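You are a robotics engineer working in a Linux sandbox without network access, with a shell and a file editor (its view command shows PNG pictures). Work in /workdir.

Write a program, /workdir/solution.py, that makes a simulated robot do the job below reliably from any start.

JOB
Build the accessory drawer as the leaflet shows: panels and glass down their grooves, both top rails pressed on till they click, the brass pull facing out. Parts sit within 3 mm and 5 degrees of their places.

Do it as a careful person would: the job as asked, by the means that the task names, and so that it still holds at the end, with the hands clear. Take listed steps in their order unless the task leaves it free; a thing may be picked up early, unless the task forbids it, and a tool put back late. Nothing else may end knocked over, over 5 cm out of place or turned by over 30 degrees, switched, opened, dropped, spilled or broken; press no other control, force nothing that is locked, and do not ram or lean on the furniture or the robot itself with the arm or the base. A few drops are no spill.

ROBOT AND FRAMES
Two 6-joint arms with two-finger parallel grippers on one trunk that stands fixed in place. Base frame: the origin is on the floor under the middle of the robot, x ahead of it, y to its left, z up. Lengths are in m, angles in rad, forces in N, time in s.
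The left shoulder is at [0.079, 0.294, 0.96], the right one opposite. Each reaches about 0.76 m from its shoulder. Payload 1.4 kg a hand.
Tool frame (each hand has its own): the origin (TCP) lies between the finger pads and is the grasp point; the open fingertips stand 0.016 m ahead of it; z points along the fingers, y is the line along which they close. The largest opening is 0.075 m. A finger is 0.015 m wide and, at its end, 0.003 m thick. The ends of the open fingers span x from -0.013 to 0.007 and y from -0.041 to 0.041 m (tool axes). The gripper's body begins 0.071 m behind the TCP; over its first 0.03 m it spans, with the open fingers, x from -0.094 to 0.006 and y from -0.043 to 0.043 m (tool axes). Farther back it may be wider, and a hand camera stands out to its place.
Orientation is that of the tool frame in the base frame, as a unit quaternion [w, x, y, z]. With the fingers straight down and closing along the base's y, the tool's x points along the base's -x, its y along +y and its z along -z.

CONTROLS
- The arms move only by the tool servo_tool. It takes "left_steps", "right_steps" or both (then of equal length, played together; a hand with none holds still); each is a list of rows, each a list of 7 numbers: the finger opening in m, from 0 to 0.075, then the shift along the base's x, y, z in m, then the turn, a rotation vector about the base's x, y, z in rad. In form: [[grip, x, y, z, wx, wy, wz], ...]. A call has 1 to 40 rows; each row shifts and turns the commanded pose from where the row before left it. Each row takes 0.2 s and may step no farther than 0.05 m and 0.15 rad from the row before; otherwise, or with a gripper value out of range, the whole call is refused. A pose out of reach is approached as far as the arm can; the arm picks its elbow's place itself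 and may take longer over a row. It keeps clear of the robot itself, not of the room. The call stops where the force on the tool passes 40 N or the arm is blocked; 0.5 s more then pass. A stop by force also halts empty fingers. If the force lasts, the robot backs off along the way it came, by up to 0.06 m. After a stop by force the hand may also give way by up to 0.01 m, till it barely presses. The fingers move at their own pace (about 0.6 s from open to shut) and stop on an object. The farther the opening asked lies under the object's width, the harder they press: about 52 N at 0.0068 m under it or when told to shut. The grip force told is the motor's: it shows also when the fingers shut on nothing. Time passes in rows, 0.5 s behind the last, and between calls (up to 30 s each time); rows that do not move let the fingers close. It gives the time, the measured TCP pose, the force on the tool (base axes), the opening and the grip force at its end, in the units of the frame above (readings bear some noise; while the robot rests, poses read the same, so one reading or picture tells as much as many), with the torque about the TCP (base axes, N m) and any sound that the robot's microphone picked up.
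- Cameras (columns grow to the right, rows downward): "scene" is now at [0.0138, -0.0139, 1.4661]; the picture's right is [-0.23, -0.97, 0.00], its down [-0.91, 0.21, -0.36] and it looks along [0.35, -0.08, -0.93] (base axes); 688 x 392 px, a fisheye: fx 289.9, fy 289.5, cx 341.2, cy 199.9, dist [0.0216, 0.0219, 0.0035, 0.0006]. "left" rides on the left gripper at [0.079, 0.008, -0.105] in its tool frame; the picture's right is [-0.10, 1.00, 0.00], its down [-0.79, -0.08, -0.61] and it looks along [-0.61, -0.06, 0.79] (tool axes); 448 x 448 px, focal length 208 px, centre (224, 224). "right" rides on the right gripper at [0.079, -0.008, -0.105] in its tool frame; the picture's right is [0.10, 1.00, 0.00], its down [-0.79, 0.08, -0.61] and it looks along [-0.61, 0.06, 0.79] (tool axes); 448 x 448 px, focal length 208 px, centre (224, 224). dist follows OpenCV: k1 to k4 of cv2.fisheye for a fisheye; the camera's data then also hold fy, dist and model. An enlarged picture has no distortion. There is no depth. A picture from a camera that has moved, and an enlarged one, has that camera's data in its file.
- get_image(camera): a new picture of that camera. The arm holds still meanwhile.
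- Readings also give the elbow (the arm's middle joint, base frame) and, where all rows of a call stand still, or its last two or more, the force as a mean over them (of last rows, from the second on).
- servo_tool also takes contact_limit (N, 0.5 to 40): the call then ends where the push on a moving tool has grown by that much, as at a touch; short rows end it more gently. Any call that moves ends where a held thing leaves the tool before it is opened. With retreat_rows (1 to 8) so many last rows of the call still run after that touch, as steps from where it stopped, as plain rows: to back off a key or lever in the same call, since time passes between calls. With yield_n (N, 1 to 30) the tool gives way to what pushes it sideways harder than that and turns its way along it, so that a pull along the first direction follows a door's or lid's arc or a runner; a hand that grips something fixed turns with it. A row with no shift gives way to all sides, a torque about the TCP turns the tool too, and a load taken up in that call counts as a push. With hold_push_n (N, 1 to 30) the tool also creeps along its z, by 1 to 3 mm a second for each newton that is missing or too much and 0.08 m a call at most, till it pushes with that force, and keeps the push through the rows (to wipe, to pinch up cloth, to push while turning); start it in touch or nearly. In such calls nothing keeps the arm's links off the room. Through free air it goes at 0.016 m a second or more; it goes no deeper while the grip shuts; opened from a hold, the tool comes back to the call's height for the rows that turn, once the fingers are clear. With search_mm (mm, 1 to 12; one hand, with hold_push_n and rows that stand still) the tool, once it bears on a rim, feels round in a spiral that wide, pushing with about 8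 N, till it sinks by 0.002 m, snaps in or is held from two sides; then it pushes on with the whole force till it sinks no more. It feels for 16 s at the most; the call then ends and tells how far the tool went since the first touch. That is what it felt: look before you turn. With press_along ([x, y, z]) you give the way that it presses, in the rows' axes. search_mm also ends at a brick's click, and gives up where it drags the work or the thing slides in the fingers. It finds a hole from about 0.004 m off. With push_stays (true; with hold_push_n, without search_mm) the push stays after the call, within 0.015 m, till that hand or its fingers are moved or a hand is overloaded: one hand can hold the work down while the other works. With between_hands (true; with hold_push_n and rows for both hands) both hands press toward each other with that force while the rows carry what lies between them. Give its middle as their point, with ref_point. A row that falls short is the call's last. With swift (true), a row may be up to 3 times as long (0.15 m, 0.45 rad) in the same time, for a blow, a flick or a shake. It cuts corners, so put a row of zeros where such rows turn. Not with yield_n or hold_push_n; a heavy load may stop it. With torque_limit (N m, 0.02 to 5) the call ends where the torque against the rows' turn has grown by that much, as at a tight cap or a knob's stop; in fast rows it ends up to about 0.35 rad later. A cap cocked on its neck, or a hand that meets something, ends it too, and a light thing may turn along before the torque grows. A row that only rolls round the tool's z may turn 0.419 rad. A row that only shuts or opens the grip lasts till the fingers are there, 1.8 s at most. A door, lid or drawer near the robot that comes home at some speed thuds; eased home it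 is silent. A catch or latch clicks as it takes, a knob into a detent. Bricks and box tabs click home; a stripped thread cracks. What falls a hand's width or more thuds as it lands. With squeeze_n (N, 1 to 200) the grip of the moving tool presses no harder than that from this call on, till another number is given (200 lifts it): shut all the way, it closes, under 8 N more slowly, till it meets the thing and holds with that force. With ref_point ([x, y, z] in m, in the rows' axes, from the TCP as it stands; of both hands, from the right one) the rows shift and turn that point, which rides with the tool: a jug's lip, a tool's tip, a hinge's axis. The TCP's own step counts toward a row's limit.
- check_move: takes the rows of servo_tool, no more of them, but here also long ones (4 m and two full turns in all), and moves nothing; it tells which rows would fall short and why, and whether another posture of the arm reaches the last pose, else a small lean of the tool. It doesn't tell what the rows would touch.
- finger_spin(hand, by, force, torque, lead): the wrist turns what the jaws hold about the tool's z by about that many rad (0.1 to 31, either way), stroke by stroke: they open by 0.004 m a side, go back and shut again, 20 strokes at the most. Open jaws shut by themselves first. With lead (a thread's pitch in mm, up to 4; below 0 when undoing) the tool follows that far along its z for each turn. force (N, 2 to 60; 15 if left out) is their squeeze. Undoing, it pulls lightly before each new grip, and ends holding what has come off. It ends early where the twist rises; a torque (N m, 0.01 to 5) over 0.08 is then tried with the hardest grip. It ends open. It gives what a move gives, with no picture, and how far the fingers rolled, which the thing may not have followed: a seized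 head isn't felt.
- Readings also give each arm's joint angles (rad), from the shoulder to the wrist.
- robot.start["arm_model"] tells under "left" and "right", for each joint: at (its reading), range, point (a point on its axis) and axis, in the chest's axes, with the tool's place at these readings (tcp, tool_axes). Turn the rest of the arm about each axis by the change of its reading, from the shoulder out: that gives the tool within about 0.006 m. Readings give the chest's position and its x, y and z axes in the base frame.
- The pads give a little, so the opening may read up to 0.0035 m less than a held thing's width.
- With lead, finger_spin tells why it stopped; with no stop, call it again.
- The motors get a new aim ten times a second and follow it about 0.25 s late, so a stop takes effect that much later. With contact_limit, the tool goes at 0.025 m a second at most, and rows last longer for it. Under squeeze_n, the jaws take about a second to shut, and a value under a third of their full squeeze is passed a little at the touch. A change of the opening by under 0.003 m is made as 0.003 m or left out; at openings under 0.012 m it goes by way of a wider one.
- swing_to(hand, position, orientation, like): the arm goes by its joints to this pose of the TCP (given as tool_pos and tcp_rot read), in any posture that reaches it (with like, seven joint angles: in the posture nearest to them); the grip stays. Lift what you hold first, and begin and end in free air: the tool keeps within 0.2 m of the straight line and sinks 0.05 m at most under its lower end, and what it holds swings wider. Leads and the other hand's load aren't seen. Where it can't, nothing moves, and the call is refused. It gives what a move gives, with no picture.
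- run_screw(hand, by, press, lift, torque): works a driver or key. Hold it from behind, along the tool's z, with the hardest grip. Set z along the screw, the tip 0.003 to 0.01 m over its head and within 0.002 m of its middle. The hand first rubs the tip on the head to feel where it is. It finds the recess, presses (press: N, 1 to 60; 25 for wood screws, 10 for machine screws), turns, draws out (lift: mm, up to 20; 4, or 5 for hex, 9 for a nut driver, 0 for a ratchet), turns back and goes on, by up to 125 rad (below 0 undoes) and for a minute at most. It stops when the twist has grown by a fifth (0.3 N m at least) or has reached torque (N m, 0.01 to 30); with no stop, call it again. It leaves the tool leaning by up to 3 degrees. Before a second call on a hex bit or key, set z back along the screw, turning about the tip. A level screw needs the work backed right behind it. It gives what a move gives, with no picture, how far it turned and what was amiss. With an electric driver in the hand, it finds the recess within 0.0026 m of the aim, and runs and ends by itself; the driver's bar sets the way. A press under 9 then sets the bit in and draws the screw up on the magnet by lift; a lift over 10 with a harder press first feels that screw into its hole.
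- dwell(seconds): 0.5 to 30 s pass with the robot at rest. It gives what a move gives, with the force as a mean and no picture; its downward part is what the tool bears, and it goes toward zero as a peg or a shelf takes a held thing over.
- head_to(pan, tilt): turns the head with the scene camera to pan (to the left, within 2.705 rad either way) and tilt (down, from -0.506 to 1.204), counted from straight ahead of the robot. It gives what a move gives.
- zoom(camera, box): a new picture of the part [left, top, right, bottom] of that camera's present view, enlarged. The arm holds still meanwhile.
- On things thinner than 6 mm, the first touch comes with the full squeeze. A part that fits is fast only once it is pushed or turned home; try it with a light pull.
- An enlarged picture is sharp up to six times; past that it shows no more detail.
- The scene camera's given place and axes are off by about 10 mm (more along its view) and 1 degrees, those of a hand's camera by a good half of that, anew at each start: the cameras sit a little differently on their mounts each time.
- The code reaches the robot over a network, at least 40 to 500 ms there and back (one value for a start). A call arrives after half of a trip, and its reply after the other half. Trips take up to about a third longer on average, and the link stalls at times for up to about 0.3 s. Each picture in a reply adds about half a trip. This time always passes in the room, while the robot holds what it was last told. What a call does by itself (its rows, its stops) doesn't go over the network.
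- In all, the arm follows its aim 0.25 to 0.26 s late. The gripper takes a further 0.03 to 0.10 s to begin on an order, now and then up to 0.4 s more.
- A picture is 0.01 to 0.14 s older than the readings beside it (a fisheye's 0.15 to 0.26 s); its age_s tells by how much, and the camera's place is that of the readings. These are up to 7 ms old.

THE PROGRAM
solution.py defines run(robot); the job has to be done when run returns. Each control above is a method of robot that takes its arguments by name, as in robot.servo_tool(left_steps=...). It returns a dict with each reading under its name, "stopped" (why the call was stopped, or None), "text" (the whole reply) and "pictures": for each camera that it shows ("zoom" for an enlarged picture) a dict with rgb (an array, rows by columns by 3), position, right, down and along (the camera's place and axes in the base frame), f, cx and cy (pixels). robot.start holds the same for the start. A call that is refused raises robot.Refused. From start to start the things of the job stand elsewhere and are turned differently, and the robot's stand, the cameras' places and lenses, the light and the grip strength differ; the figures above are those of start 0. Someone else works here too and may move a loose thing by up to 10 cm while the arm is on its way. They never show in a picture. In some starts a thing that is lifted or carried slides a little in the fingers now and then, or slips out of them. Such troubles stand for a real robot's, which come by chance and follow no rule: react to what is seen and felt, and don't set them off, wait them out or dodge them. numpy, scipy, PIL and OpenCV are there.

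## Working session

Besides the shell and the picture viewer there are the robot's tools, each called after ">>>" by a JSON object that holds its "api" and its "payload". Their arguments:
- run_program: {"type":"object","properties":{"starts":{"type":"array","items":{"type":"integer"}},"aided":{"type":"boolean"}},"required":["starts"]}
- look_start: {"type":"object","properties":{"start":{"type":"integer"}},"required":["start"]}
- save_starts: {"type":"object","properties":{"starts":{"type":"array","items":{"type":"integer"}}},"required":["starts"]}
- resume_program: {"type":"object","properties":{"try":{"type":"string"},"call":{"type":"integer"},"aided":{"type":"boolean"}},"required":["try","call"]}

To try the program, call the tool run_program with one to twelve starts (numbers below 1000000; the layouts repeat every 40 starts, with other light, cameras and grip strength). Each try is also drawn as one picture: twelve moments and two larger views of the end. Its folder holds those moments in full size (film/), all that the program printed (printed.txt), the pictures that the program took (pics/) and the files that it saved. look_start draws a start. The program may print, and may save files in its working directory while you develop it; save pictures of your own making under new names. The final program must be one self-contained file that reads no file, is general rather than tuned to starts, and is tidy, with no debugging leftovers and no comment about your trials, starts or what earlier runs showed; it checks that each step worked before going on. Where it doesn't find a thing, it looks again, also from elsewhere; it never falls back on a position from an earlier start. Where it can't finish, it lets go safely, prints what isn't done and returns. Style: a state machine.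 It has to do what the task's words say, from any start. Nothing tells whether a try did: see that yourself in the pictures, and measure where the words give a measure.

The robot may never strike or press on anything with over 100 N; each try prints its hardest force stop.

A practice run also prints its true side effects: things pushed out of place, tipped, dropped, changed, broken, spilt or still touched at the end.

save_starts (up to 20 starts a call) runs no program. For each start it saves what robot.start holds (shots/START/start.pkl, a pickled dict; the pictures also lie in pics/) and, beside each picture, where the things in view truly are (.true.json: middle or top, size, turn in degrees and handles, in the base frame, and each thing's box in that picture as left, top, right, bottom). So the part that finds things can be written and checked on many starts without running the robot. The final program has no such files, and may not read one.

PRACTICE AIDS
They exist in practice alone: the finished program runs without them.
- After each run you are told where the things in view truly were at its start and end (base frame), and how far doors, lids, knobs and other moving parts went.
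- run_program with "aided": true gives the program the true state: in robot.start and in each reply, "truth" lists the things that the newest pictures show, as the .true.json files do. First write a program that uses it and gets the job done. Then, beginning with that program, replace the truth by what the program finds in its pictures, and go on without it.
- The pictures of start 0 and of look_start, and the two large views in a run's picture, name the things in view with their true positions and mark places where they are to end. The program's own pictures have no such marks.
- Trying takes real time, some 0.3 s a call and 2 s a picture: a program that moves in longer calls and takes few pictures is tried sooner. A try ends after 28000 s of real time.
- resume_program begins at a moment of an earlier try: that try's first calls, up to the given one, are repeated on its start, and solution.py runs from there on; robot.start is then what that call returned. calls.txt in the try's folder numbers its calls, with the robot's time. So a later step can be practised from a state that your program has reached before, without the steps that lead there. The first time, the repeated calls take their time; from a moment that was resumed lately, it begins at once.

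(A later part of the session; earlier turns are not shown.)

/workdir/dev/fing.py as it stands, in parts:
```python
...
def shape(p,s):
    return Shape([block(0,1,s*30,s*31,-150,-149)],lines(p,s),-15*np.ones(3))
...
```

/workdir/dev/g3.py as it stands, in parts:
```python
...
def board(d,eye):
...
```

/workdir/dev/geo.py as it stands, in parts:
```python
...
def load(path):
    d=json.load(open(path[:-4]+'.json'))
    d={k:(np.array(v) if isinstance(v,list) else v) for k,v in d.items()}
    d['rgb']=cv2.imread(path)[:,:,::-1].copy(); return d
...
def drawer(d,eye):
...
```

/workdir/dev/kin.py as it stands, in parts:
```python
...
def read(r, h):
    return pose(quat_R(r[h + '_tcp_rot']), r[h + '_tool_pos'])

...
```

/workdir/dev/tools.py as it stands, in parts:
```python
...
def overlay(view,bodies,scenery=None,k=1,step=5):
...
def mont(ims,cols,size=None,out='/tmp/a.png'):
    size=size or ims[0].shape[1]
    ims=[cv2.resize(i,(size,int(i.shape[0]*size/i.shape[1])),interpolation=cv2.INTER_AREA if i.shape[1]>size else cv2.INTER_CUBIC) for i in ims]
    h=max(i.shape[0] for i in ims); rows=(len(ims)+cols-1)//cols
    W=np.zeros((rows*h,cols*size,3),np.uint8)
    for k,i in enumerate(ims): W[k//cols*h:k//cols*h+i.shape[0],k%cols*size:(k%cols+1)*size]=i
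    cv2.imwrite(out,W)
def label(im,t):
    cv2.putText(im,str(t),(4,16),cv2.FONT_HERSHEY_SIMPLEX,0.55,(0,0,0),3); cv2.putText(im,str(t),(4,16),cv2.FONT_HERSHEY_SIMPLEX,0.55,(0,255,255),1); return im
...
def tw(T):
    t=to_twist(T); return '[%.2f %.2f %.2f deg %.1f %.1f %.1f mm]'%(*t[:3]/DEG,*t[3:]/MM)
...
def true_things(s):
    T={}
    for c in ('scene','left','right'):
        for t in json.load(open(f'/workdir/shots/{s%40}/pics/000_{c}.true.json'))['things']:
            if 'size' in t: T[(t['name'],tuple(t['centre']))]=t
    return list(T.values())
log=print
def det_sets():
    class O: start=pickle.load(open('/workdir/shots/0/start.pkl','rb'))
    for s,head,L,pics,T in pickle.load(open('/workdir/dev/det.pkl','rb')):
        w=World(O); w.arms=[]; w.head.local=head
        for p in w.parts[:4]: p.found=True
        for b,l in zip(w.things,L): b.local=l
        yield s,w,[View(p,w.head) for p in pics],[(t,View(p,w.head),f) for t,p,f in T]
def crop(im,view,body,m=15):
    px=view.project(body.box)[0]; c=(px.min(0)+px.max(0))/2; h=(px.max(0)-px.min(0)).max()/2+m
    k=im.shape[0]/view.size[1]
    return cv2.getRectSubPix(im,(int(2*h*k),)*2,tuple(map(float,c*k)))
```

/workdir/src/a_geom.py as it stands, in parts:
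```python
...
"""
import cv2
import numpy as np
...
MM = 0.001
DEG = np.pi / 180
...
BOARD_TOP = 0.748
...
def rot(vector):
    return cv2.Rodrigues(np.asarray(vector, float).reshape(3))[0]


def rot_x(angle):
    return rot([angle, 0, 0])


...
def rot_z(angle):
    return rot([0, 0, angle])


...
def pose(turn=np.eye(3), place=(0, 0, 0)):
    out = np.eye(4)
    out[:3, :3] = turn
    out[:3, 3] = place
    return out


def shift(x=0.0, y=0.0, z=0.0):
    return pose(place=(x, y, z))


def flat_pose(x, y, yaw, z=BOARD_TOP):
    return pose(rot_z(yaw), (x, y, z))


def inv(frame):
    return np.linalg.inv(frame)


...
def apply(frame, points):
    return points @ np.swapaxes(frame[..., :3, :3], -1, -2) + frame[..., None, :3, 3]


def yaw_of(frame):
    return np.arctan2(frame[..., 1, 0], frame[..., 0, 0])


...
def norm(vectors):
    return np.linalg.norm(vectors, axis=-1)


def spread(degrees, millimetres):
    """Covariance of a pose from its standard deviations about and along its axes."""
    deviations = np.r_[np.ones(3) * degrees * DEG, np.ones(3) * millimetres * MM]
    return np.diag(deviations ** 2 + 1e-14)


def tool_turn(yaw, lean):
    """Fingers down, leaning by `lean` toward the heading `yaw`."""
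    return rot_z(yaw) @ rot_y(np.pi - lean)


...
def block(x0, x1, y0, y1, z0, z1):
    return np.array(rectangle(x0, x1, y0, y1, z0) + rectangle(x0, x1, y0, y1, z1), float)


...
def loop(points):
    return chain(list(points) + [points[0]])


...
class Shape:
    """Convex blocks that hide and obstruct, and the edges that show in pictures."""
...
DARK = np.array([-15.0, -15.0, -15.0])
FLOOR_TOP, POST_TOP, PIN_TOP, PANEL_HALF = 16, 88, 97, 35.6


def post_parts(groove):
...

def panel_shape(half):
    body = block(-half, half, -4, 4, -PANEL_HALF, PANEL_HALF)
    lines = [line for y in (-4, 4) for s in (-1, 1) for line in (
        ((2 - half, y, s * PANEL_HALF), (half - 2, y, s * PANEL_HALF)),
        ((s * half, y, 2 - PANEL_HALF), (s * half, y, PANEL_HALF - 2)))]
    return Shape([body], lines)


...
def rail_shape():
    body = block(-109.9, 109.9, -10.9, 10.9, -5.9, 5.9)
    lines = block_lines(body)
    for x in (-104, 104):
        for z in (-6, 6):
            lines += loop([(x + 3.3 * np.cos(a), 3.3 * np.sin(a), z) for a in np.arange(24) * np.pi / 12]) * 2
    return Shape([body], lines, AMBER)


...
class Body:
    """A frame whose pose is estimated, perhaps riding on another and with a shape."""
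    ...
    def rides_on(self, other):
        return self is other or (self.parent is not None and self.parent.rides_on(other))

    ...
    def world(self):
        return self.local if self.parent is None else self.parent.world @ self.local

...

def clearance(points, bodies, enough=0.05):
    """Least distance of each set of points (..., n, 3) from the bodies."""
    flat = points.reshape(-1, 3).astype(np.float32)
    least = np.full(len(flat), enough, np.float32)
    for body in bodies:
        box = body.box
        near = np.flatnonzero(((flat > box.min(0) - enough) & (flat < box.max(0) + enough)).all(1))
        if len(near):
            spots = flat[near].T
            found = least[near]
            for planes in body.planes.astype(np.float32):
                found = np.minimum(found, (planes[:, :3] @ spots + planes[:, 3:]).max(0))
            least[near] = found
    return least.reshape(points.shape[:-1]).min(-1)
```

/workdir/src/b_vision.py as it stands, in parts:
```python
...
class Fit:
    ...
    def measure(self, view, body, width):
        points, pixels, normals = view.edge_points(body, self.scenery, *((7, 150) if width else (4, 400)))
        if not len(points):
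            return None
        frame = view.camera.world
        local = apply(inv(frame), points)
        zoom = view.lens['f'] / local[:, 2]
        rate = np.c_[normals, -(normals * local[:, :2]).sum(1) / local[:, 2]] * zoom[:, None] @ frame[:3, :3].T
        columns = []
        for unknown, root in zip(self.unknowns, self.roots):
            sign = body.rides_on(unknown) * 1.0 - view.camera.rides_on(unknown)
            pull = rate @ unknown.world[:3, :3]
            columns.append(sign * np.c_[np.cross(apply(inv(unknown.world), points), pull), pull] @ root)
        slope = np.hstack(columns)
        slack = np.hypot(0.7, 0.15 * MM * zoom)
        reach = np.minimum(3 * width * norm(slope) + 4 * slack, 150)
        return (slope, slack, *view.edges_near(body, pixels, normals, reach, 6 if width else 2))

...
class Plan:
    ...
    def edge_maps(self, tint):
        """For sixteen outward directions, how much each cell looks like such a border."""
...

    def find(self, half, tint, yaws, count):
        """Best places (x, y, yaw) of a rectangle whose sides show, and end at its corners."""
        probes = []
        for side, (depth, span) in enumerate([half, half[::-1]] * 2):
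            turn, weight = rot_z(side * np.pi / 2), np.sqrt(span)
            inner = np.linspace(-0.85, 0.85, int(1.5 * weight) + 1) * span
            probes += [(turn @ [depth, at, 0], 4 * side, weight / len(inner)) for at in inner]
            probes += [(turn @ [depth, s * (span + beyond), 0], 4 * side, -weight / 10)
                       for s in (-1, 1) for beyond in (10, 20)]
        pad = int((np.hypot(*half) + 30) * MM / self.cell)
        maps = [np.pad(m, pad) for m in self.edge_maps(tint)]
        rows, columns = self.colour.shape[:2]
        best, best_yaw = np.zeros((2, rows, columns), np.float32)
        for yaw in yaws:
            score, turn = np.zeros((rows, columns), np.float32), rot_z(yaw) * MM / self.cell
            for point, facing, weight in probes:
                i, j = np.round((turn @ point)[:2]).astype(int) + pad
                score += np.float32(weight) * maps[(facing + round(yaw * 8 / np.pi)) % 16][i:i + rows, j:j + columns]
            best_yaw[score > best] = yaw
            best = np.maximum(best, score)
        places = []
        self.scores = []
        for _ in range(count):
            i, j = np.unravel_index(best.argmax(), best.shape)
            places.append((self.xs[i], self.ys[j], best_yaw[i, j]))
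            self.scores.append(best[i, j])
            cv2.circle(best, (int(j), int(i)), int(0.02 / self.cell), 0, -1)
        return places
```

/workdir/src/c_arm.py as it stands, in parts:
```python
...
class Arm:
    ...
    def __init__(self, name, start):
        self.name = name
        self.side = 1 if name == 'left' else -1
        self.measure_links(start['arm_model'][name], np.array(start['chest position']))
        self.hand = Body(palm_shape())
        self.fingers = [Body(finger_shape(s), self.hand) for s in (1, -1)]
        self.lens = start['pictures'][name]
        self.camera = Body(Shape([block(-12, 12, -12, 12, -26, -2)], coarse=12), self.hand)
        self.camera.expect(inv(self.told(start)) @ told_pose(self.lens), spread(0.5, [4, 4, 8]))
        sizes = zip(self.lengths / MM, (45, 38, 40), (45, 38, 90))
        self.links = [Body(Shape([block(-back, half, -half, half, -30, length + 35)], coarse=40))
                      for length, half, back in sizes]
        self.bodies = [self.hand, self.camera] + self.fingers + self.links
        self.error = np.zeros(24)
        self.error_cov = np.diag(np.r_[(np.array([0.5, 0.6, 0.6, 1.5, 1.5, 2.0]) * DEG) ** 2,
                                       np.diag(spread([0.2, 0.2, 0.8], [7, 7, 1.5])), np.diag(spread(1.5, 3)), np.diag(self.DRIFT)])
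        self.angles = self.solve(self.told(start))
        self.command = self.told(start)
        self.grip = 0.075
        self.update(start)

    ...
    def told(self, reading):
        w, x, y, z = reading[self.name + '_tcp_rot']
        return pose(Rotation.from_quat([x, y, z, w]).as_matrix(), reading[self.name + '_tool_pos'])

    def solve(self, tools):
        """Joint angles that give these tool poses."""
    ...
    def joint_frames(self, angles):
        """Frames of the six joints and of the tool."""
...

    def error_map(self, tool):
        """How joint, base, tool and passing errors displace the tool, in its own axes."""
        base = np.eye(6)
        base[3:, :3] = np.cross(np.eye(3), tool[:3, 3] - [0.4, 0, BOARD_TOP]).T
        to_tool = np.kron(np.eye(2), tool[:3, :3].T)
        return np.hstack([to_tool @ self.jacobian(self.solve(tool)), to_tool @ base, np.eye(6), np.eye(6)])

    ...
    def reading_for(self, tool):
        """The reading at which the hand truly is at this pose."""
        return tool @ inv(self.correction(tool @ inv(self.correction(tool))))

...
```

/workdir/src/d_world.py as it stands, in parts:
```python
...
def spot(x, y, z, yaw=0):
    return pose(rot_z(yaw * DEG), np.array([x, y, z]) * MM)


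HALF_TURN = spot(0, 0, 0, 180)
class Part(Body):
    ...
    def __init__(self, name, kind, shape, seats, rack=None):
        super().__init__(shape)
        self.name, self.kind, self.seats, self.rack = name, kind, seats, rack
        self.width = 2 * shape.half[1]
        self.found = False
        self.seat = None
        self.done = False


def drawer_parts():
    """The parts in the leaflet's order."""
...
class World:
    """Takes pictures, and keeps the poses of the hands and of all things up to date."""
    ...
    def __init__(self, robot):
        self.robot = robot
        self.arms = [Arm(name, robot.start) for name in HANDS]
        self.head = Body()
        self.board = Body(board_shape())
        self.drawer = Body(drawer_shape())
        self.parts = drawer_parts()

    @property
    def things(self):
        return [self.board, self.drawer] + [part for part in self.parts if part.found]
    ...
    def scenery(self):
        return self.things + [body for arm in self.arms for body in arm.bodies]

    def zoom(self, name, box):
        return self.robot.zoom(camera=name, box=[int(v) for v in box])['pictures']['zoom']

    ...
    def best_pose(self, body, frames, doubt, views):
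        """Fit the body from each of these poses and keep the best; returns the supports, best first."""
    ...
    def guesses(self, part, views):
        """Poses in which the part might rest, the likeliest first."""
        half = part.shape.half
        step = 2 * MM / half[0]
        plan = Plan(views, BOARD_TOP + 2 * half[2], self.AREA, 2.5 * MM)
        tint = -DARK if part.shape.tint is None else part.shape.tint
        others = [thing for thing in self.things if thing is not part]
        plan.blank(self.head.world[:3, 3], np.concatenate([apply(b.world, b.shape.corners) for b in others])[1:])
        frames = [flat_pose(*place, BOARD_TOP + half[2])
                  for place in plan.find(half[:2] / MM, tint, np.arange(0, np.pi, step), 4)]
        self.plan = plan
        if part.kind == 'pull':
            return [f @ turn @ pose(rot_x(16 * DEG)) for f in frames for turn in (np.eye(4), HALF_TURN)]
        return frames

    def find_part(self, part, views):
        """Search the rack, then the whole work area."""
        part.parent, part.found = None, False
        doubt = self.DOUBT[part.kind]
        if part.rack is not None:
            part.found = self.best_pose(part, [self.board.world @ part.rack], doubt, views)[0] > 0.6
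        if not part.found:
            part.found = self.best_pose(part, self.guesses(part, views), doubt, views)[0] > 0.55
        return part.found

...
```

View /tmp/a.png

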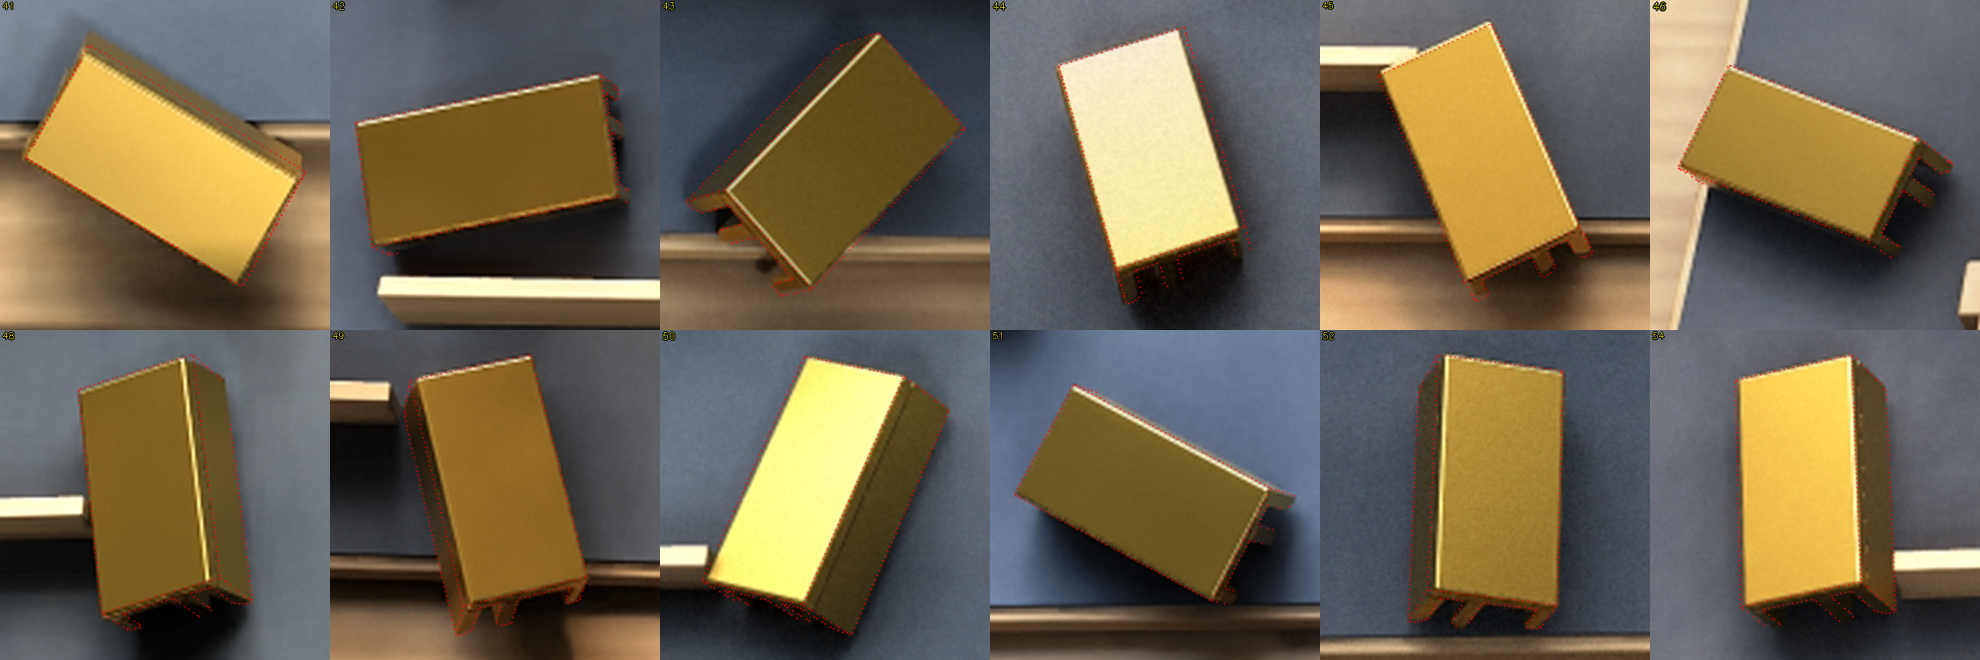

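```bash
cd /workdir && sed -i 's/np.hypot(0.7, 0.15 \* MM \* zoom)/np.hypot(0.7, 0.2 * MM * zoom)/' src/b_vision.py && cat > /tmp/t7.py <<'E'
exec(open('/workdir/dev/tools.py').read())
ims=[]
for s,w,views,T in det_sets():
    for t,v,f in T:
        if t['name'][0]=='b': continue
        p=w.parts[-2]
        r0=w.best_pose(p,[f],w.DOUBT['rail'],views)
        r=w.best_pose(p,[f],w.DOUBT['rail'],[v])
        print(s,t['tilt'],np.round(r0+r,2),tw(inv(f)@p.world))
        if min(r+r0)<.85: ims.append(label(crop(overlay(v,[p],w.things,k=1,step=7),v,p),s))
mont(ims[:8],4,480)
E
python3 /tmp/t7.py
```

```text
41 7 [0.63 0.54] [-5.94 -1.18 -1.35 deg -1.2 4.3 0.5 mm]
41 7 [0.87 0.98] [-4.15 -3.75 -0.85 deg 2.3 3.0 -1.9 mm]
42 0 [0.95 0.98] [-0.70 0.59 0.27 deg 1.3 -0.5 -1.1 mm]
42 7 [0.95 0.97] [4.16 3.23 0.14 deg 3.3 0.7 -1.2 mm]
43 7 [0.9  0.94] [-0.43 -3.91 -0.58 deg 0.0 0.5 0.9 mm]
43 0 [0.97 0.98] [0.66 0.57 -0.60 deg 0.4 0.6 -1.6 mm]
44 0 [0.94 0.97] [-0.09 -0.69 1.06 deg -6.0 -1.1 -1.7 mm]
44 0 [0.97 0.99] [-1.15 -1.00 1.24 deg 7.5 -1.9 -2.8 mm]
45 7 [0.88 0.87] [3.91 4.29 2.39 deg 4.0 3.9 -1.4 mm]
45 0 [0.93 0.96] [-0.99 -0.36 0.50 deg 6.1 0.4 -1.3 mm]
46 0 [0.95 0.96] [0.18 -0.43 0.56 deg -1.2 1.2 -2.1 mm]
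46 19 [0.82 0.94] [-17.69 -1.92 0.61 deg 4.3 -0.7 0.1 mm]
48 7 [0.94 0.98] [-4.84 -3.37 1.16 deg -0.5 0.8 -1.3 mm]
48 5 [0.82 0.86] [0.60 2.15 0.43 deg 2.3 0.8 1.6 mm]
49 6 [0.74 0.79] [4.08 3.15 -0.22 deg -5.1 -6.7 0.6 mm]
49 0 [0.97 0.97] [-1.09 -0.17 -1.00 deg 0.2 -6.0 -1.2 mm]
50 6 [0.79 0.71] [-0.28 -2.27 0.81 deg 0.2 -5.4 2.4 mm]
50 7 [0.97 0.99] [-4.68 2.57 -0.27 deg -4.9 3.1 0.7 mm]
51 6 [0.93 0.96] [0.63 -3.67 0.39 deg 3.4 -1.2 3.9 mm]
51 0 [0.94 0.97] [0.01 -0.11 -0.55 deg -1.6 -0.6 0.1 mm]
52 0 [0.94 0.95] [0.21 -0.66 -0.52 deg -0.8 0.2 -1.1 mm]
52 9 [0.97 0.99] [-8.03 3.92 0.38 deg -1.7 2.7 -2.9 mm]
54 0 [0.87 0.93] [0.53 0.04 -0.10 deg -3.6 1.6 2.1 mm]
54 35 [0.65 0.7 ] [0.31 0.24 -0.03 deg 2.4 2.7 -1.4 mm]
```

View /tmp/a.png

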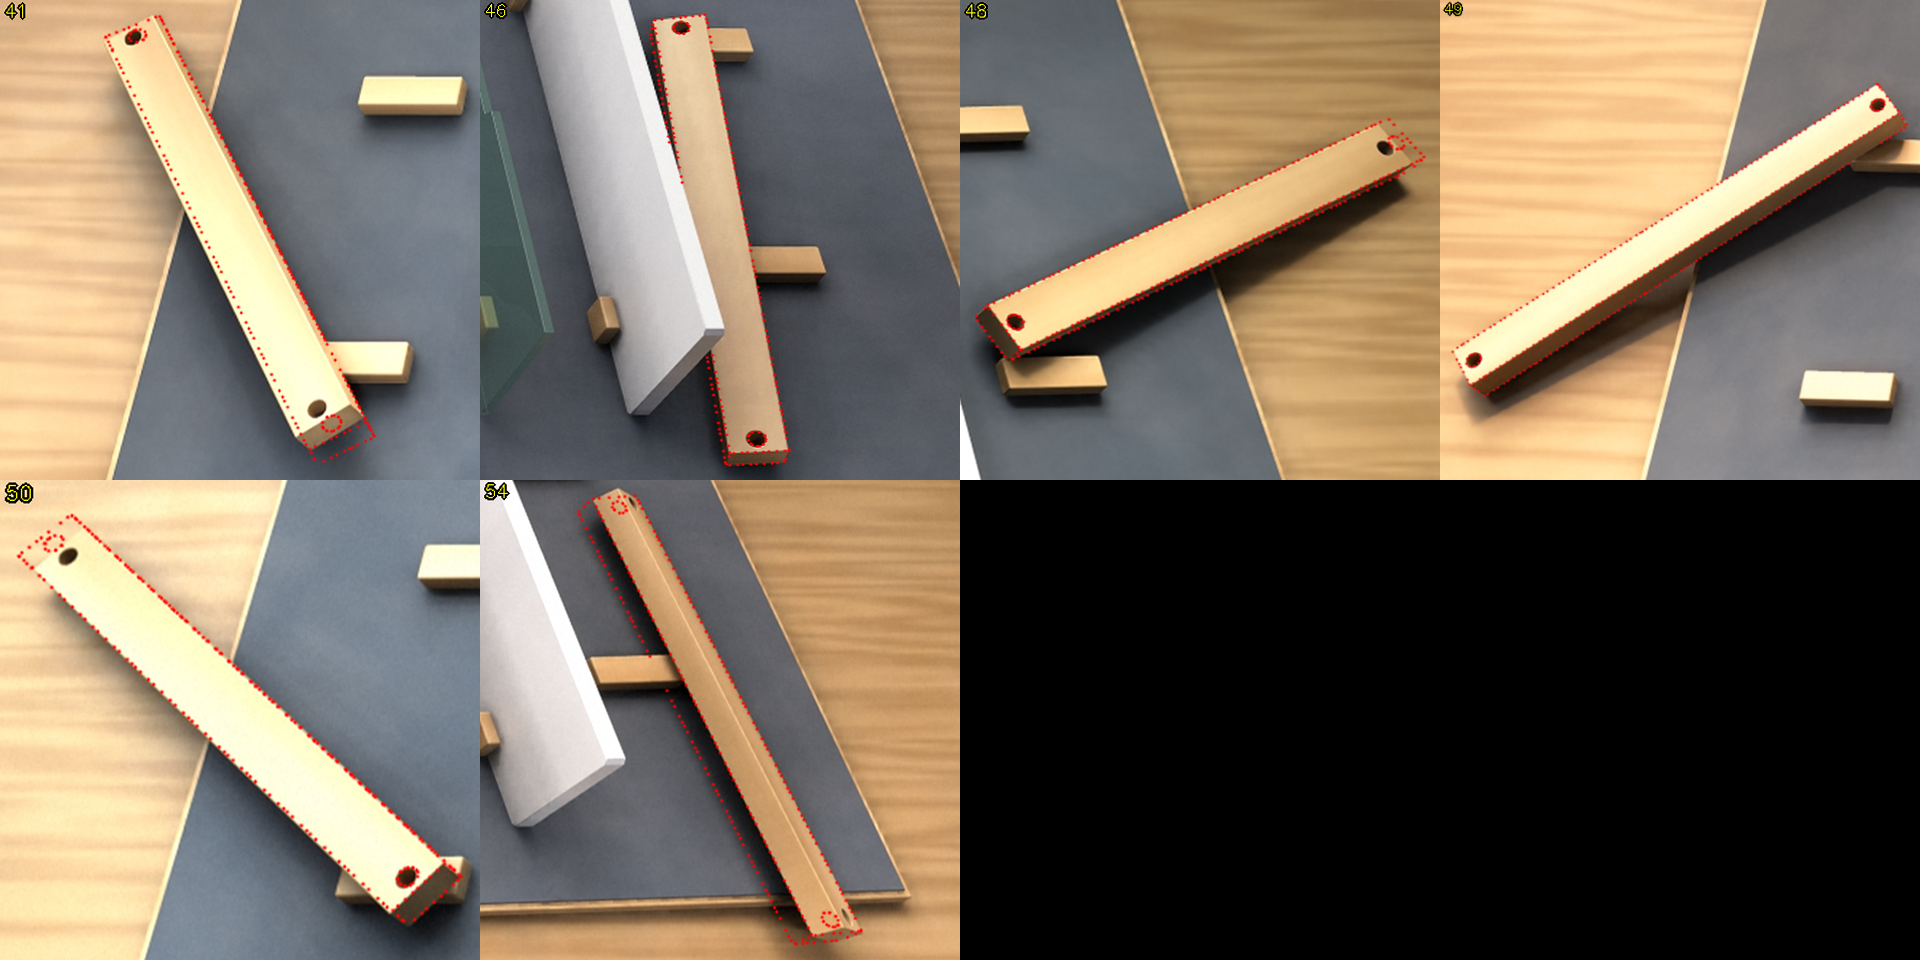

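```bash
cd /workdir && python3 - <<'E'
s=open('src/b_vision.py').read()
s=s.replace('''    def find(self, half, tint, yaws, count):
        """Best places (x, y, yaw) of a rectangle whose sides show, and end at its corners."""
        probes = []
''','''    def hole_map(self):
        """How much each cell looks like a small dark spot, or lies near one."""
        light = np.log(self.colour[..., 0] + 20)
        ring = np.round(5 * MM / self.cell * np.array([rot_z(a)[:2, 0] for a in np.arange(8) * np.pi / 4]))
        depth = np.min([np.roll(light, step, (0, 1)) for step in ring.astype(int)], 0) - light
        depth *= self.slopes.any((0, 3))
        return cv2.GaussianBlur(cv2.dilate(np.clip(3 * depth, 0, 1), np.ones((4, 4))), (0, 0), 1)

    def find(self, half, tint, yaws, count, holes=()):
        """Best places (x, y, yaw) of a rectangle whose sides show, and end at its corners."""
        probes = [(np.array([x, 0, 0]), None, 5) for x in holes]
''')
s=s.replace('''        maps = [np.pad(m, pad) for m in self.edge_maps(tint)]
''','''        maps = [np.pad(m, pad) for m in self.edge_maps(tint) + [self.hole_map()]]
''')
s=s.replace('''                score += np.float32(weight) * maps[(facing + round(yaw * 8 / np.pi)) % 16][i:i + rows, j:j + columns]
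''','''                layer = maps[-1 if facing is None else (facing + round(yaw * 8 / np.pi)) % 16]
                score += np.float32(weight) * layer[i:i + rows, j:j + columns]
''').replace("np.ones((4, 4))","np.ones((3, 3))")
open('src/b_vision.py','w').write(s)
s=open('src/a_geom.py').read()
s=s.replace('''    for x in (-104, 104):
        for z in (-6, 6):
            lines += loop([(x + 3.3 * np.cos(a), 3.3 * np.sin(a), z) for a in np.arange(24) * np.pi / 12]) * 2
''','''    lines += [line for line in lines if line[0][0] == line[1][0]]
    for x in HOLES:
        for z in (-6, 6):
            lines += loop([(x + 3.3 * np.cos(a), 3.3 * np.sin(a), z) for a in np.arange(24) * np.pi / 12]) * 6
''').replace("FLOOR_TOP, POST_TOP, PIN_TOP, PANEL_HALF = 16, 88, 97, 35.6\n","FLOOR_TOP, POST_TOP, PIN_TOP, PANEL_HALF = 16, 88, 97, 35.6\nHOLES = (-104, 104)\n")
open('src/a_geom.py','w').write(s)
s=open('src/d_world.py').read()
a=s.index("        frames = [flat_pose(*place, BOARD_TOP + half[2])"); b=s.index("    def find_part")
s=s[:a]+'''        places = plan.find(half[:2] / MM, tint, np.arange(0, np.pi, step), 3, HOLES * (part.kind == 'rail'))
        self.plan = plan
        return [flat_pose(*place, BOARD_TOP + half[2]) for place in places]

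'''+s[b:]
open('src/d_world.py','w').write(s)
E
cat > /tmp/t8.py <<'E'
exec(open('/workdir/dev/tools.py').read())
ims=[]
TILT=[pose(rot([r*DEG,p*DEG,0])) for r,p in ((0,0),(0,5),(0,-5),(28,0),(-28,0))]
for s,w,views,T in det_sets():
    t0=time.time()
    for p in w.parts[4:6]:
        out='';res=[]
        for k,f in enumerate(w.guesses(p,views)):
            r=w.best_pose(p,[f@t for t in TILT],spread([12,3,2],[5,5,5]),views)[0]
            e,tt=min((norm(g[:2,3]-p.world[:2,3]),t['tilt']) for t,v,g in T)
            out+='  %s%.1f/%.2f'%('*' if e<.02 else '',w.plan.scores[k],r); res.append((r,k,p.world,e,tt))
        r,k,p.local,e,tt=max(res); p.found=True
        print(s,out,'err %.0f tilt %d/%d'%(e*1000,np.arccos(p.local[2,2])/DEG+.5,tt))
print(time.time()-t0)
E
python3 /tmp/t8.py
```

```text
41   *19.8/0.97  *15.4/0.81  *13.5/0.59 err 4 tilt 5/7
41   *15.4/0.81  12.8/0.61  12.7/0.58 err 7 tilt 6/7
42   *19.4/0.95  *17.2/0.95  *14.4/0.65 err 4 tilt 2/0
42   *19.4/0.95  *14.4/0.65  *13.1/0.78 err 2 tilt 4/7
43   *23.5/0.98  *16.7/0.98  14.6/0.56 err 1 tilt 4/7
43   *23.5/0.98  14.6/0.56  13.1/0.39 err 2 tilt 1/0
44   *21.0/0.97  *19.6/0.93  15.8/0.58 err 10 tilt 2/0
44   *19.6/0.93  15.8/0.58  13.0/0.51 err 7 tilt 0/0
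45   *17.9/0.96  *16.0/0.81  13.4/0.55 err 13 tilt 2/0
45   *16.0/0.81  12.9/0.56  12.6/0.49 err 8 tilt 7/7
46   *20.0/0.94  *14.0/0.94  12.2/0.31 err 3 tilt 1/0
46   *14.0/0.94  12.2/0.31  12.0/0.62 err 7 tilt 19/19
48   *20.1/0.78  *18.3/0.94  16.4/0.57 err 1 tilt 6/7
48   *20.1/0.78  14.2/0.63  14.1/0.55 err 1 tilt 5/5
49   *18.8/0.80  *18.4/0.96  15.4/0.49 err 7 tilt 2/0
49   *18.8/0.80  15.4/0.49  15.2/0.51 err 10 tilt 4/6
50   *20.8/0.95  *16.5/0.92  13.0/0.35 err 7 tilt 5/7
50   *16.5/0.92  11.9/0.50  11.3/0.49 err 7 tilt 5/6
51   *22.3/0.95  *16.3/0.95  13.4/0.63 err 3 tilt 4/6
51   *22.3/0.95  13.4/0.63  12.7/0.48 err 2 tilt 0/0
52   *20.8/0.98  *18.6/0.94  *14.4/0.72 err 4 tilt 9/9
52   *18.6/0.94  *14.4/0.72  13.9/0.73 err 1 tilt 1/0
54   *18.8/0.88  *17.0/0.86  15.1/0.69 err 4 tilt 9/0
54   *17.0/0.86  15.1/0.69  14.4/0.65 err 4 tilt 36/35
2.9953646659851074
```

```bash
cd /workdir && python3 - <<'E'
s=open('src/a_geom.py').read()
s=s.replace('''def clearance(points, bodies, enough=0.05):
    """Least distance of each set of points (..., n, 3) from the bodies."""''','''def clearance(points, bodies, margins=0.0, enough=0.05):
    """Least distance, beyond their margins, of each set of points (..., n, 3) from the bodies."""''')
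s=s.replace("    return least.reshape(points.shape[:-1]).min(-1)","    return (least.reshape(points.shape[:-1]) - margins).min(-1)")
s=s.replace('''def panel_shape(half):''','''def room_shape():
    """The table, and the robot's trunk and neck, in the base frame."""
    return Shape([block(140, 1200, -1200, 1200, 600, 740), block(-200, 150, -405, 405, 600, 900),
                  block(-100, 70, -80, 80, 900, 1400)], coarse=500)


def backdrop_shape():
    """The clothes and the leaflet behind the board."""
    return Shape([block(-500, 500, 195, 600, -8, 87), block(190, 700, 225, 600, -8, 260)], coarse=500)


def panel_shape(half):''')
open('src/a_geom.py','w').write(s)

s=open('src/b_vision.py').read()
s=s.replace("        self.scores = []\n","").replace("            self.scores.append(best[i, j])\n","")
open('src/b_vision.py','w').write(s)

s=open('src/c_arm.py').read()
s=s.replace("        self.command = self.told(start)\n","        self.load = None\n")
s=s.replace('''    def error_map(self, tool):''','''    def strain(self, tools):
        """A cost that grows as these tool poses near the end of the arm's reach."""
        room = self.room(self.solve(tools))
        return np.where(room > 0.06, (np.maximum(0.4 - room, 0) / 0.12) ** 2, np.inf)

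    def within_reach(self, tool):
        """Joint angles for the reading that brings the hand truly nearest to this pose."""
        return np.clip(self.solve(self.reading_for(tool)), self.limits[:, 0] + 0.01, self.limits[:, 1] - 0.01)

    def tool_at(self, angles):
        return self.joint_frames(angles)[-1]

    def error_map(self, tool):''')
open('src/c_arm.py','w').write(s)

s=open('src/d_world.py').read()
s=s.replace("        self.plan = plan\n","")
s=s.replace("""        self.parts = drawer_parts()
""","""        self.parts = drawer_parts()
        self.room = Body(room_shape())
        self.backdrop = Body(backdrop_shape(), self.board)
""")
s=s.replace("""    def zoom(self, name, box):""","""    def obstacles(self, *apart):
        return [self.room, self.backdrop] + [t for t in self.things if not any(t.rides_on(b) for b in apart)]

    def update(self, reading):
        for arm in self.arms:
            arm.update(reading)

    def zoom(self, name, box):""")
s=s.replace("return self.things + [body","return self.things + [self.room] + [body")
open('src/d_world.py','w').write(s)
E
cat > src/f_plan.py <<'E'
# ---------------------------------------------------------------- planning

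class Grasps:
    """Tool poses in a part's frame: as the fingers come to it, and once they have shut on it."""

    def __init__(self, part):
        reach = {'panel': 60, 'rail': 90, 'pull': 0}[part.kind]
        skews = (0, -25, 25) if part.kind == 'rail' else (0,)
        take, hold, cost = [], [], []
        for along, lean, flip, skew in product(range(-reach, reach + 1, 15), range(-28, 50, 7), (0, 180), skews):
            ahead = tool_turn(0, lean * DEG)[:, 2] * MM
            if part.kind == 'panel':
                anchor, tcp = spot(along, 0, PANEL_HALF - 14, flip), 0 * ahead
            else:
                tips = {'rail': -4.2, 'pull': -2.5}[part.kind] + 6 * abs(np.sin(lean * DEG))
                anchor, tcp = spot(along, 0, tips, flip), -16 * ahead
            tool = pose(tool_turn(0, lean * DEG), tcp)
            take.append(anchor @ spot(0, 0, 0, skew) @ tool)
            hold.append(anchor @ tool)
            cost.append((lean / 25) ** 2 + (along / 35) ** 2 + (skew / 10) ** 2)
        self.take, self.hold, self.cost = np.array(take), np.array(hold), np.array(cost)


def raised(frames, height):
    return shift(z=height) @ frames


class Planner:
    """Chooses hands, grasps and places from what the arms can reach."""
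    ENTRY = {'panel': 0.088, 'rail': 0.02, 'pull': 0.03}
    FAILED = 40.0

    def __init__(self, world):
        self.world = world
        self.grasps = {part: Grasps(part) for part in world.parts}

    def crowding(self, arm, tools, opening, obstacles):
        """A cost that grows as the gripper nears the obstacles."""
        hull = arm.hull(opening)
        margins = 0.08 * np.maximum(-hull[:, 2] - 0.01, 0)
        free = clearance(apply(tools, hull), obstacles, margins, 0.02)
        tips = hull[hull[:, 2] > 0]
        wide = np.vstack([tips + [x, y, 0] for x in (-5 * MM, 5 * MM) for y in (-3 * MM, 3 * MM)])
        return np.where(free > 0, 2.0 * (clearance(apply(tools, wide), obstacles, 0, 0.01) < -2 * MM), np.inf)

    def pick_costs(self, part, arm, frame):
        grasps = self.grasps[part]
        tools = frame @ grasps.take
        cost = grasps.cost + arm.strain(tools) + np.minimum(arm.strain(raised(tools, 0.04)), 12) / 2
        usable = np.isfinite(cost)
        others = self.world.obstacles(part)
        cost[usable] += self.crowding(arm, tools[usable], part.opening, others + [Body(part.shape, None, frame)])
        cost[usable] += self.crowding(arm, tools[usable], part.width, others)
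        return cost

    def seat_costs(self, part, arm, seat, drawers):
        """Cost of each grasp for setting the part into this seat, for each pose of the drawer."""
        world, holds = self.world, self.grasps[part].hold
        near = [Body(world.drawer.shape), Body(part.shape, None, seat)]
        usable = np.isfinite(self.crowding(arm, seat @ holds, part.opening, near))
        tools = drawers[:, None] @ (seat @ holds[usable])
        cost = np.full((len(drawers), len(holds)), np.inf)
        cost[:, usable] = arm.strain(tools) + arm.strain(raised(tools, self.ENTRY[part.kind]))
        return cost


E
sed -i 's/^import cv2/from itertools import product\n\nimport cv2/' src/a_geom.py
sed -i 's/^        self.found = False$/        self.opening = self.width + 0.024\n        self.found = False/' src/d_world.py
cat >> dev/tools.py <<'E'
def true_world(s):
    class O: start=pickle.load(open('/workdir/shots/%d/start.pkl'%s,'rb'))
    w=World(O); P={}
    for t in true_things(s):
        n=t['name'][:2]; T=flat_pose(*t['centre'][:2],(t['yaw']+(90 if n in('si','to') else 0))*DEG,t['centre'][2])
        if n=='br': T=shift(z=.001)@T@pose(rot_x(t['tilt']*DEG))
        if n=='to': T=shift(z=.001)@T
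        P.setdefault(n,[]).append(T)
    w.board.local=P['ba'][0]@inv(w.parts[0].rack); w.board.local[2,3]=BOARD_TOP
    w.drawer.local=P['dr'][0]; w.drawer.local[2,3]=BOARD_TOP
    for p,T in zip(w.parts,P['ba']+P['si']+P['gl']+(P['to']*2)[:2]+P['br']): p.local=T; p.found=True
    if len(P['to'])==1: w.parts[5].found=False
    return w
E
cat > /tmp/t9.py <<'E'
exec(open('/workdir/dev/tools.py').read())
for s in range(40):
    w=true_world(s); t=time.time(); P=Planner(w)
    if s==0: print(w.arms[0].lengths,w.arms[0].wrist,w.arms[0].base,w.arms[0].shoulder,w.arms[0].limits.T)
    print(s,w.board.local[:2,3].round(2),' '.join('%4.1f/%-4.1f'%tuple(P.pick_costs(p,a,p.world).min() for a in w.arms) for p in w.parts).replace('inf',' - '),round(time.time()-t,1))
E
python3 /tmp/t9.py
```

```text
[0.264 0.252 0.074] [-0.044 -0.    -0.166] [0.06 0.3  0.96] 0.019985995096566993 [[-3.02  -1.536  0.3   -1.296 -1.536 -2.06 ]
 [ 2.583  2.06   2.814  1.776  1.536  2.059]]
0 [0.53 0.01]   - /0.1   0.4/ -    0.3/ -     - /0.1   7.7/ -     - /0.2    - / -   0.5
1 [ 0.43 -0.03]   - /0.0   0.0/6.2   0.0/ -     - /0.0   0.0/ -     - /0.0    - / -   0.9
2 [ 0.42 -0.04]   - /0.0   0.0/6.0   0.0/ -     - /0.0   0.0/ -     - /0.0    - / -   0.8
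3 [ 0.43 -0.14]   - /0.0   0.1/1.3   0.0/3.4    - /0.0   0.0/5.5    - /0.0    - /10.6 0.9
4 [ 0.37 -0.08]   - /0.0   0.0/2.0   0.0/7.5    - /0.0   0.0/ -     - /0.0    - / -   0.9
5 [ 0.43 -0.09]   - /0.0   0.1/3.0   0.0/11.9   - /0.0   0.0/ -     - /0.0   0.0/0.1  0.9
6 [ 0.54 -0.12]   - /0.3   1.1/4.6   0.7/ -     - /0.3   0.1/18.7   - /6.1    - / -   0.6
7 [ 0.44 -0.08]   - /0.0   0.1/3.1   0.0/17.4   - /0.0   0.0/16.8   - /0.0   0.0/0.9  0.8
8 [ 0.38 -0.04]   - /0.0   0.0/4.0   0.0/ -     - /0.0   0.0/ -     - /0.0    - / -   1.0
9 [ 0.39 -0.1 ]   - /0.0   0.0/1.5   0.0/4.5    - /0.0   0.0/ -     - /0.0    - / -   1.0
10 [0.37 0.03]   - /0.0   0.0/ -    0.0/ -    3.8/0.0   0.0/ -     - /0.0    - / -   0.9
11 [ 0.42 -0.19]   - /0.0   0.2/0.5   0.1/1.5    - /0.0   0.0/3.6    - /0.1   0.1/0.3  0.9
12 [ 0.44 -0.06]   - /0.0   0.1/4.1   0.0/ -     - /0.0   0.0/ -     - /0.0    - / -   0.8
13 [0.44 0.02]   - /0.0   0.0/ -    0.0/ -    8.7/0.0   0.0/ -     - /0.0   0.0/ -   0.8
14 [ 0.43 -0.2 ]   - /0.0   0.2/0.5   0.1/1.4    - /0.0   0.0/5.7    - /0.0    - / -   0.8
15 [ 0.48 -0.04]   - /0.0   0.1/12.9  0.1/ -     - /0.0   0.0/ -     - /0.0    - / -   0.8
16 [ 0.48 -0.14]   - /0.1   0.3/2.3   0.1/4.9    - /0.0   0.0/11.7   - /0.1    - / -   0.6
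17 [ 0.41 -0.13]   - /0.0   0.1/1.4   0.0/3.7    - /0.0   0.0/22.0   - /0.0   0.1/0.1  0.7
18 [ 0.43 -0.11]   - /0.0   0.1/2.3   0.0/6.8    - /0.0   0.0/ -     - /0.0    - / -   1.1
19 [ 0.47 -0.12]   - /0.0   0.3/3.0   0.1/7.7    - /0.0   0.1/ -     - /0.0    - / -   0.7
20 [ 0.44 -0.11]   - /0.0   0.1/2.2   0.0/5.9    - /0.0   0.0/11.7   - /0.0    - / -   0.9
21 [ 0.47 -0.18]   - /0.1   0.5/1.4   0.3/3.0    - /0.0   0.0/ -     - /0.5    - / -   0.6
22 [ 0.44 -0.01]   - /0.0   0.0/ -    0.0/ -     - /0.0   0.0/ -     - /0.0    - / -   0.9
23 [0.48 0.03]   - /0.0   0.1/ -    0.1/ -   12.0/0.1   0.0/ -     - /0.0    - / -   0.7
24 [ 0.42 -0.09]   - /0.0   0.0/2.8   0.0/9.2    - /0.0   0.0/14.8   - /0.0    - / -   0.7
25 [0.52 0.01]   - /0.1   0.3/ -    0.3/ -     - /0.1   0.1/ -     - /0.0    - / -   0.6
26 [ 0.37 -0.14]   - /0.0   0.0/0.6   0.0/2.3    - /0.0   0.0/ -     - /0.0    - / -   0.9
27 [ 0.52 -0.09]   - /0.1   0.7/6.6   0.4/ -     - /0.1   1.5/ -     - /0.0    - / -   0.6
28 [ 0.43 -0.03]   - /0.0   0.0/6.8   0.0/ -     - /0.0   0.5/ -     - /0.1   0.0/0.0  0.8
29 [ 0.48 -0.13]   - /0.1   0.3/2.7   0.2/5.6    - /0.0   0.1/ -     - /0.1    - / -   0.6
30 [ 0.37 -0.1 ]   - /0.0   0.0/1.3   0.0/4.1    - /0.0   0.0/ -     - /0.0    - / -   0.9
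31 [ 0.54 -0.08]   - /0.3   0.7/9.1   0.5/ -     - /0.3   0.1/ -     - /0.1    - / -   0.6
32 [0.53 0.02]   - /0.1   0.3/ -    0.3/ -     - /0.3   0.5/ -     - /0.0   0.0/ -   0.6
33 [ 0.48 -0.07]   - /0.0   0.1/4.6   0.1/ -     - /0.0   0.3/ -     - /0.1    - / -   0.6
34 [ 0.43 -0.15]   - /0.0   0.1/1.2   0.0/3.0    - /0.0   0.0/16.7   - /0.0    - / -   0.8
35 [0.52 0.03]   - /0.1   0.3/ -    0.3/ -     - /0.1   1.3/ -     - /0.0    - / -   0.6
36 [ 0.48 -0.06]   - /0.0   0.1/10.5  0.1/ -     - /0.0   0.0/ -     - /0.0    - / -   0.9
37 [ 0.52 -0.02]   - /0.1   0.3/ -    0.3/ -     - /0.1   0.1/ -     - /0.0    - / -   0.6
38 [ 0.38 -0.09]   - /0.0   0.0/1.6   0.0/4.8    - /0.0    - / -     - / -     - / -   0.7
39 [ 0.42 -0.14]   - /0.0   0.1/1.3   0.0/3.3    - /0.0   0.1/ -     - /0.0    - / -   0.8
```

```bash
cd /workdir && python3 - <<'E'
s=open('src/f_plan.py').read()
a=s.index("    def __init__(self, part):"); b=s.index("def raised")
s=s[:a]+'''    SPAN = {'panel': 60, 'rail': 90, 'pull': 0}
    STYLES = {  # height of the fingertips in mm, roll and skew against the part in degrees, cost
        'panel': [(6, 0, 0, 0)],
        'rail': [(-4.2, 0, 0, 0), (-1, 0, 0, 3), (2.3, 0, 0, 10), (-4.2, 0, 25, 6), (-4.2, 0, -25, 6)],
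        'pull': [(-2.5, 0, 0, 0), (-1, 0, 0, 0.5), (-1, -5, 0, 2), (1, -5, 0, 4), (3, -10, 0, 9), (1, 8, 0, 9)]}

    def __init__(self, part):
        places = range(-self.SPAN[part.kind], self.SPAN[part.kind] + 1, 15)
        take, hold, cost = [], [], []
        for along, lean, flip in product(places, range(-28, 50, 7), (0, 180)):
            tool = spot(0, 0, 6 * abs(np.sin(lean * DEG)), flip) @ pose(tool_turn(0, lean * DEG)) @ spot(0, 0, -16)
            for tips, roll, skew, extra in self.STYLES[part.kind]:
                take.append(spot(along, 0, tips, skew) @ pose(rot_x(roll * DEG)) @ tool)
                hold.append(spot(along, 0, tips) @ tool)
                cost.append((lean / 25) ** 2 + (along / 35) ** 2 + extra)
        self.take, self.hold, self.cost = np.array(take), np.array(hold), np.array(cost)


'''+s[b:]
s=s.replace('shut on it."""\n\n','shut on it."""\n').replace("np.maximum(-hull[:, 2] - 0.01, 0)","np.maximum(-hull[:, 2] - 0.01, 0) - 0.5 * MM")
open('src/f_plan.py','w').write(s)
s=open('src/d_world.py').read()
s=s.replace("self.opening = self.width + 0.024","self.opening = self.width + (0.024 if kind == 'panel' else 0.015)")
open('src/d_world.py','w').write(s)
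E
cat > /tmp/t9.py <<'E'
exec(open('/workdir/dev/tools.py').read())
for s in range(40):
    w=true_world(s); t=time.time(); P=Planner(w)
    PC={(p,a):P.pick_costs(p,a,p.world) for p in w.parts for a in w.arms}
    yaws=np.arange(0,360,10)
    D=np.array([w.drawer.world]+[w.board.world@spot(0,y,0,a) for y in (0,-30,-60) for a in yaws])
    def cost(p,seat):
        return np.min([(PC[p,a]+P.seat_costs(p,a,seat@f,D)).min(1) for a in w.arms if np.isfinite(PC[p,a]).any() for f in ([np.eye(4),HALF_TURN] if p.kind!='pull' else [np.eye(4)])],0)
    C=[]
    p=w.parts
    C=[cost(p[0],p[0].seats[0]),cost(p[3],p[3].seats[0])]
    for a,b in ((1,2),(4,5)):
        c=np.array([[cost(p[k],st) for st in p[k].seats] for k in (a,b)])
        sw=c[0,0]+c[1,1]>c[0,1]+c[1,0]
        C+=[np.where(sw,c[0,1],c[0,0]),np.where(sw,c[1,0],c[1,1])]
    C.append(cost(p[6],p[6].seats[0])); C=np.array(C)
    k=1+np.minimum(C,np.array([99]*6+[15])[:,None]).sum(0)[1:].argmin()
    f=lambda c:' '.join('%4.1f'%v for v in c).replace('inf','  -')
    print('%2d'%s,w.board.local[:2,3].round(2),'now %4.0f'%(yaw_of(inv(w.board.world)@D[0])/DEG),f(C[:,0]),'| best',(k-1)//36*-30,'%3d'%yaws[(k-1)%36],f(C[:,k]),'pull %.0f'%min(PC[p[6],a].min() for a in w.arms),round(time.time()-t))
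E
python3 /tmp/t9.py
```

```text
 0 [0.53 0.01] now    6    -  1.3    -  0.9  9.4  0.9    - | best -60 320  1.3  0.6  0.7  1.3  9.4  0.2  0.3 pull 0 3
 1 [ 0.43 -0.03] now    2    -  0.1  5.6  0.3  0.3  0.1 11.8 | best -60  10  1.8  0.0  6.2  0.0  0.0  0.0  4.0 pull 3 4
 2 [ 0.42 -0.04] now   -0  2.3  0.1  5.2  0.1  0.1  0.0  0.3 | best -60 310  0.1  0.1  0.3  0.3  0.3  0.0  0.0 pull 0 4
 3 [ 0.43 -0.14] now   -0  2.2  0.0  1.3  0.4  0.3  0.0  4.8 | best -60 240  0.0  0.3  1.3  0.2  0.0  0.1  4.8 pull 5 5
 4 [ 0.37 -0.08] now  -90  0.1  0.7  3.3  0.1  0.0  2.7    - | best -60 310  0.0  0.0  0.5  0.3  0.1  0.0  0.0 pull 0 4
 5 [ 0.43 -0.09] now   -0  2.2  0.0  2.8  0.3  0.1  0.0  0.1 | best -60 320  0.1  0.1  1.3  0.5  0.3  0.0  0.1 pull 0 4
 6 [ 0.54 -0.12] now    0    -  0.3  4.2  2.0  1.4  0.4    - | best -60 330  1.3  0.3  4.2  2.0  1.4  0.1  0.8 pull 0 5
 7 [ 0.44 -0.08] now  -89  0.1  1.1  0.3    -  0.1    -  1.1 | best -60 320  0.2  0.1  1.3  0.5  0.3  0.0  0.0 pull 0 5Traceback (most recent call last):
  File "/tmp/t9.py", line 16, in <module>
    C.append(cost(p[6],p[6].seats[0])); C=np.array(C)
             ~~~~^^^^^^^^^^^^^^^^^^^^
  File "/tmp/t9.py", line 8, in cost
    return np.min([(PC[p,a]+P.seat_costs(p,a,seat@f,D)).min(1) for a in w.arms if np.isfinite(PC[p,a]).any() for f in ([np.eye(4),HALF_TURN] if p.kind!='pull' else [np.eye(4)])],0)
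           ~~~~~~^^^^^^^^^^^^^^^^^^^^^^^^^^^^^^^^^^^^^^^^^^^^^^^^^^^^^^^^^^^^^^^^^^^^^^^^^^^^^^^^^^^^^^^^^^^^^^^^^^^^^^^^^^^^^^^^^^^^^^^^^^^^^^^^^^^^^^^^^^^^^^^^^^^^^^^^^^^^^^^^^^^
    return _wrapreduction(a, np.minimum, 'min', axis, None, out,
                          keepdims=keepdims, initial=initial, where=where)
    return ufunc.reduce(obj, axis, dtype, out, **passkwargs)
           ~~~~~~~~~~~~^^^^^^^^^^^^^^^^^^^^^^^^^^^^^^^^^^^^^
ValueError: zero-size array to reduction operation minimum which has no identity
```

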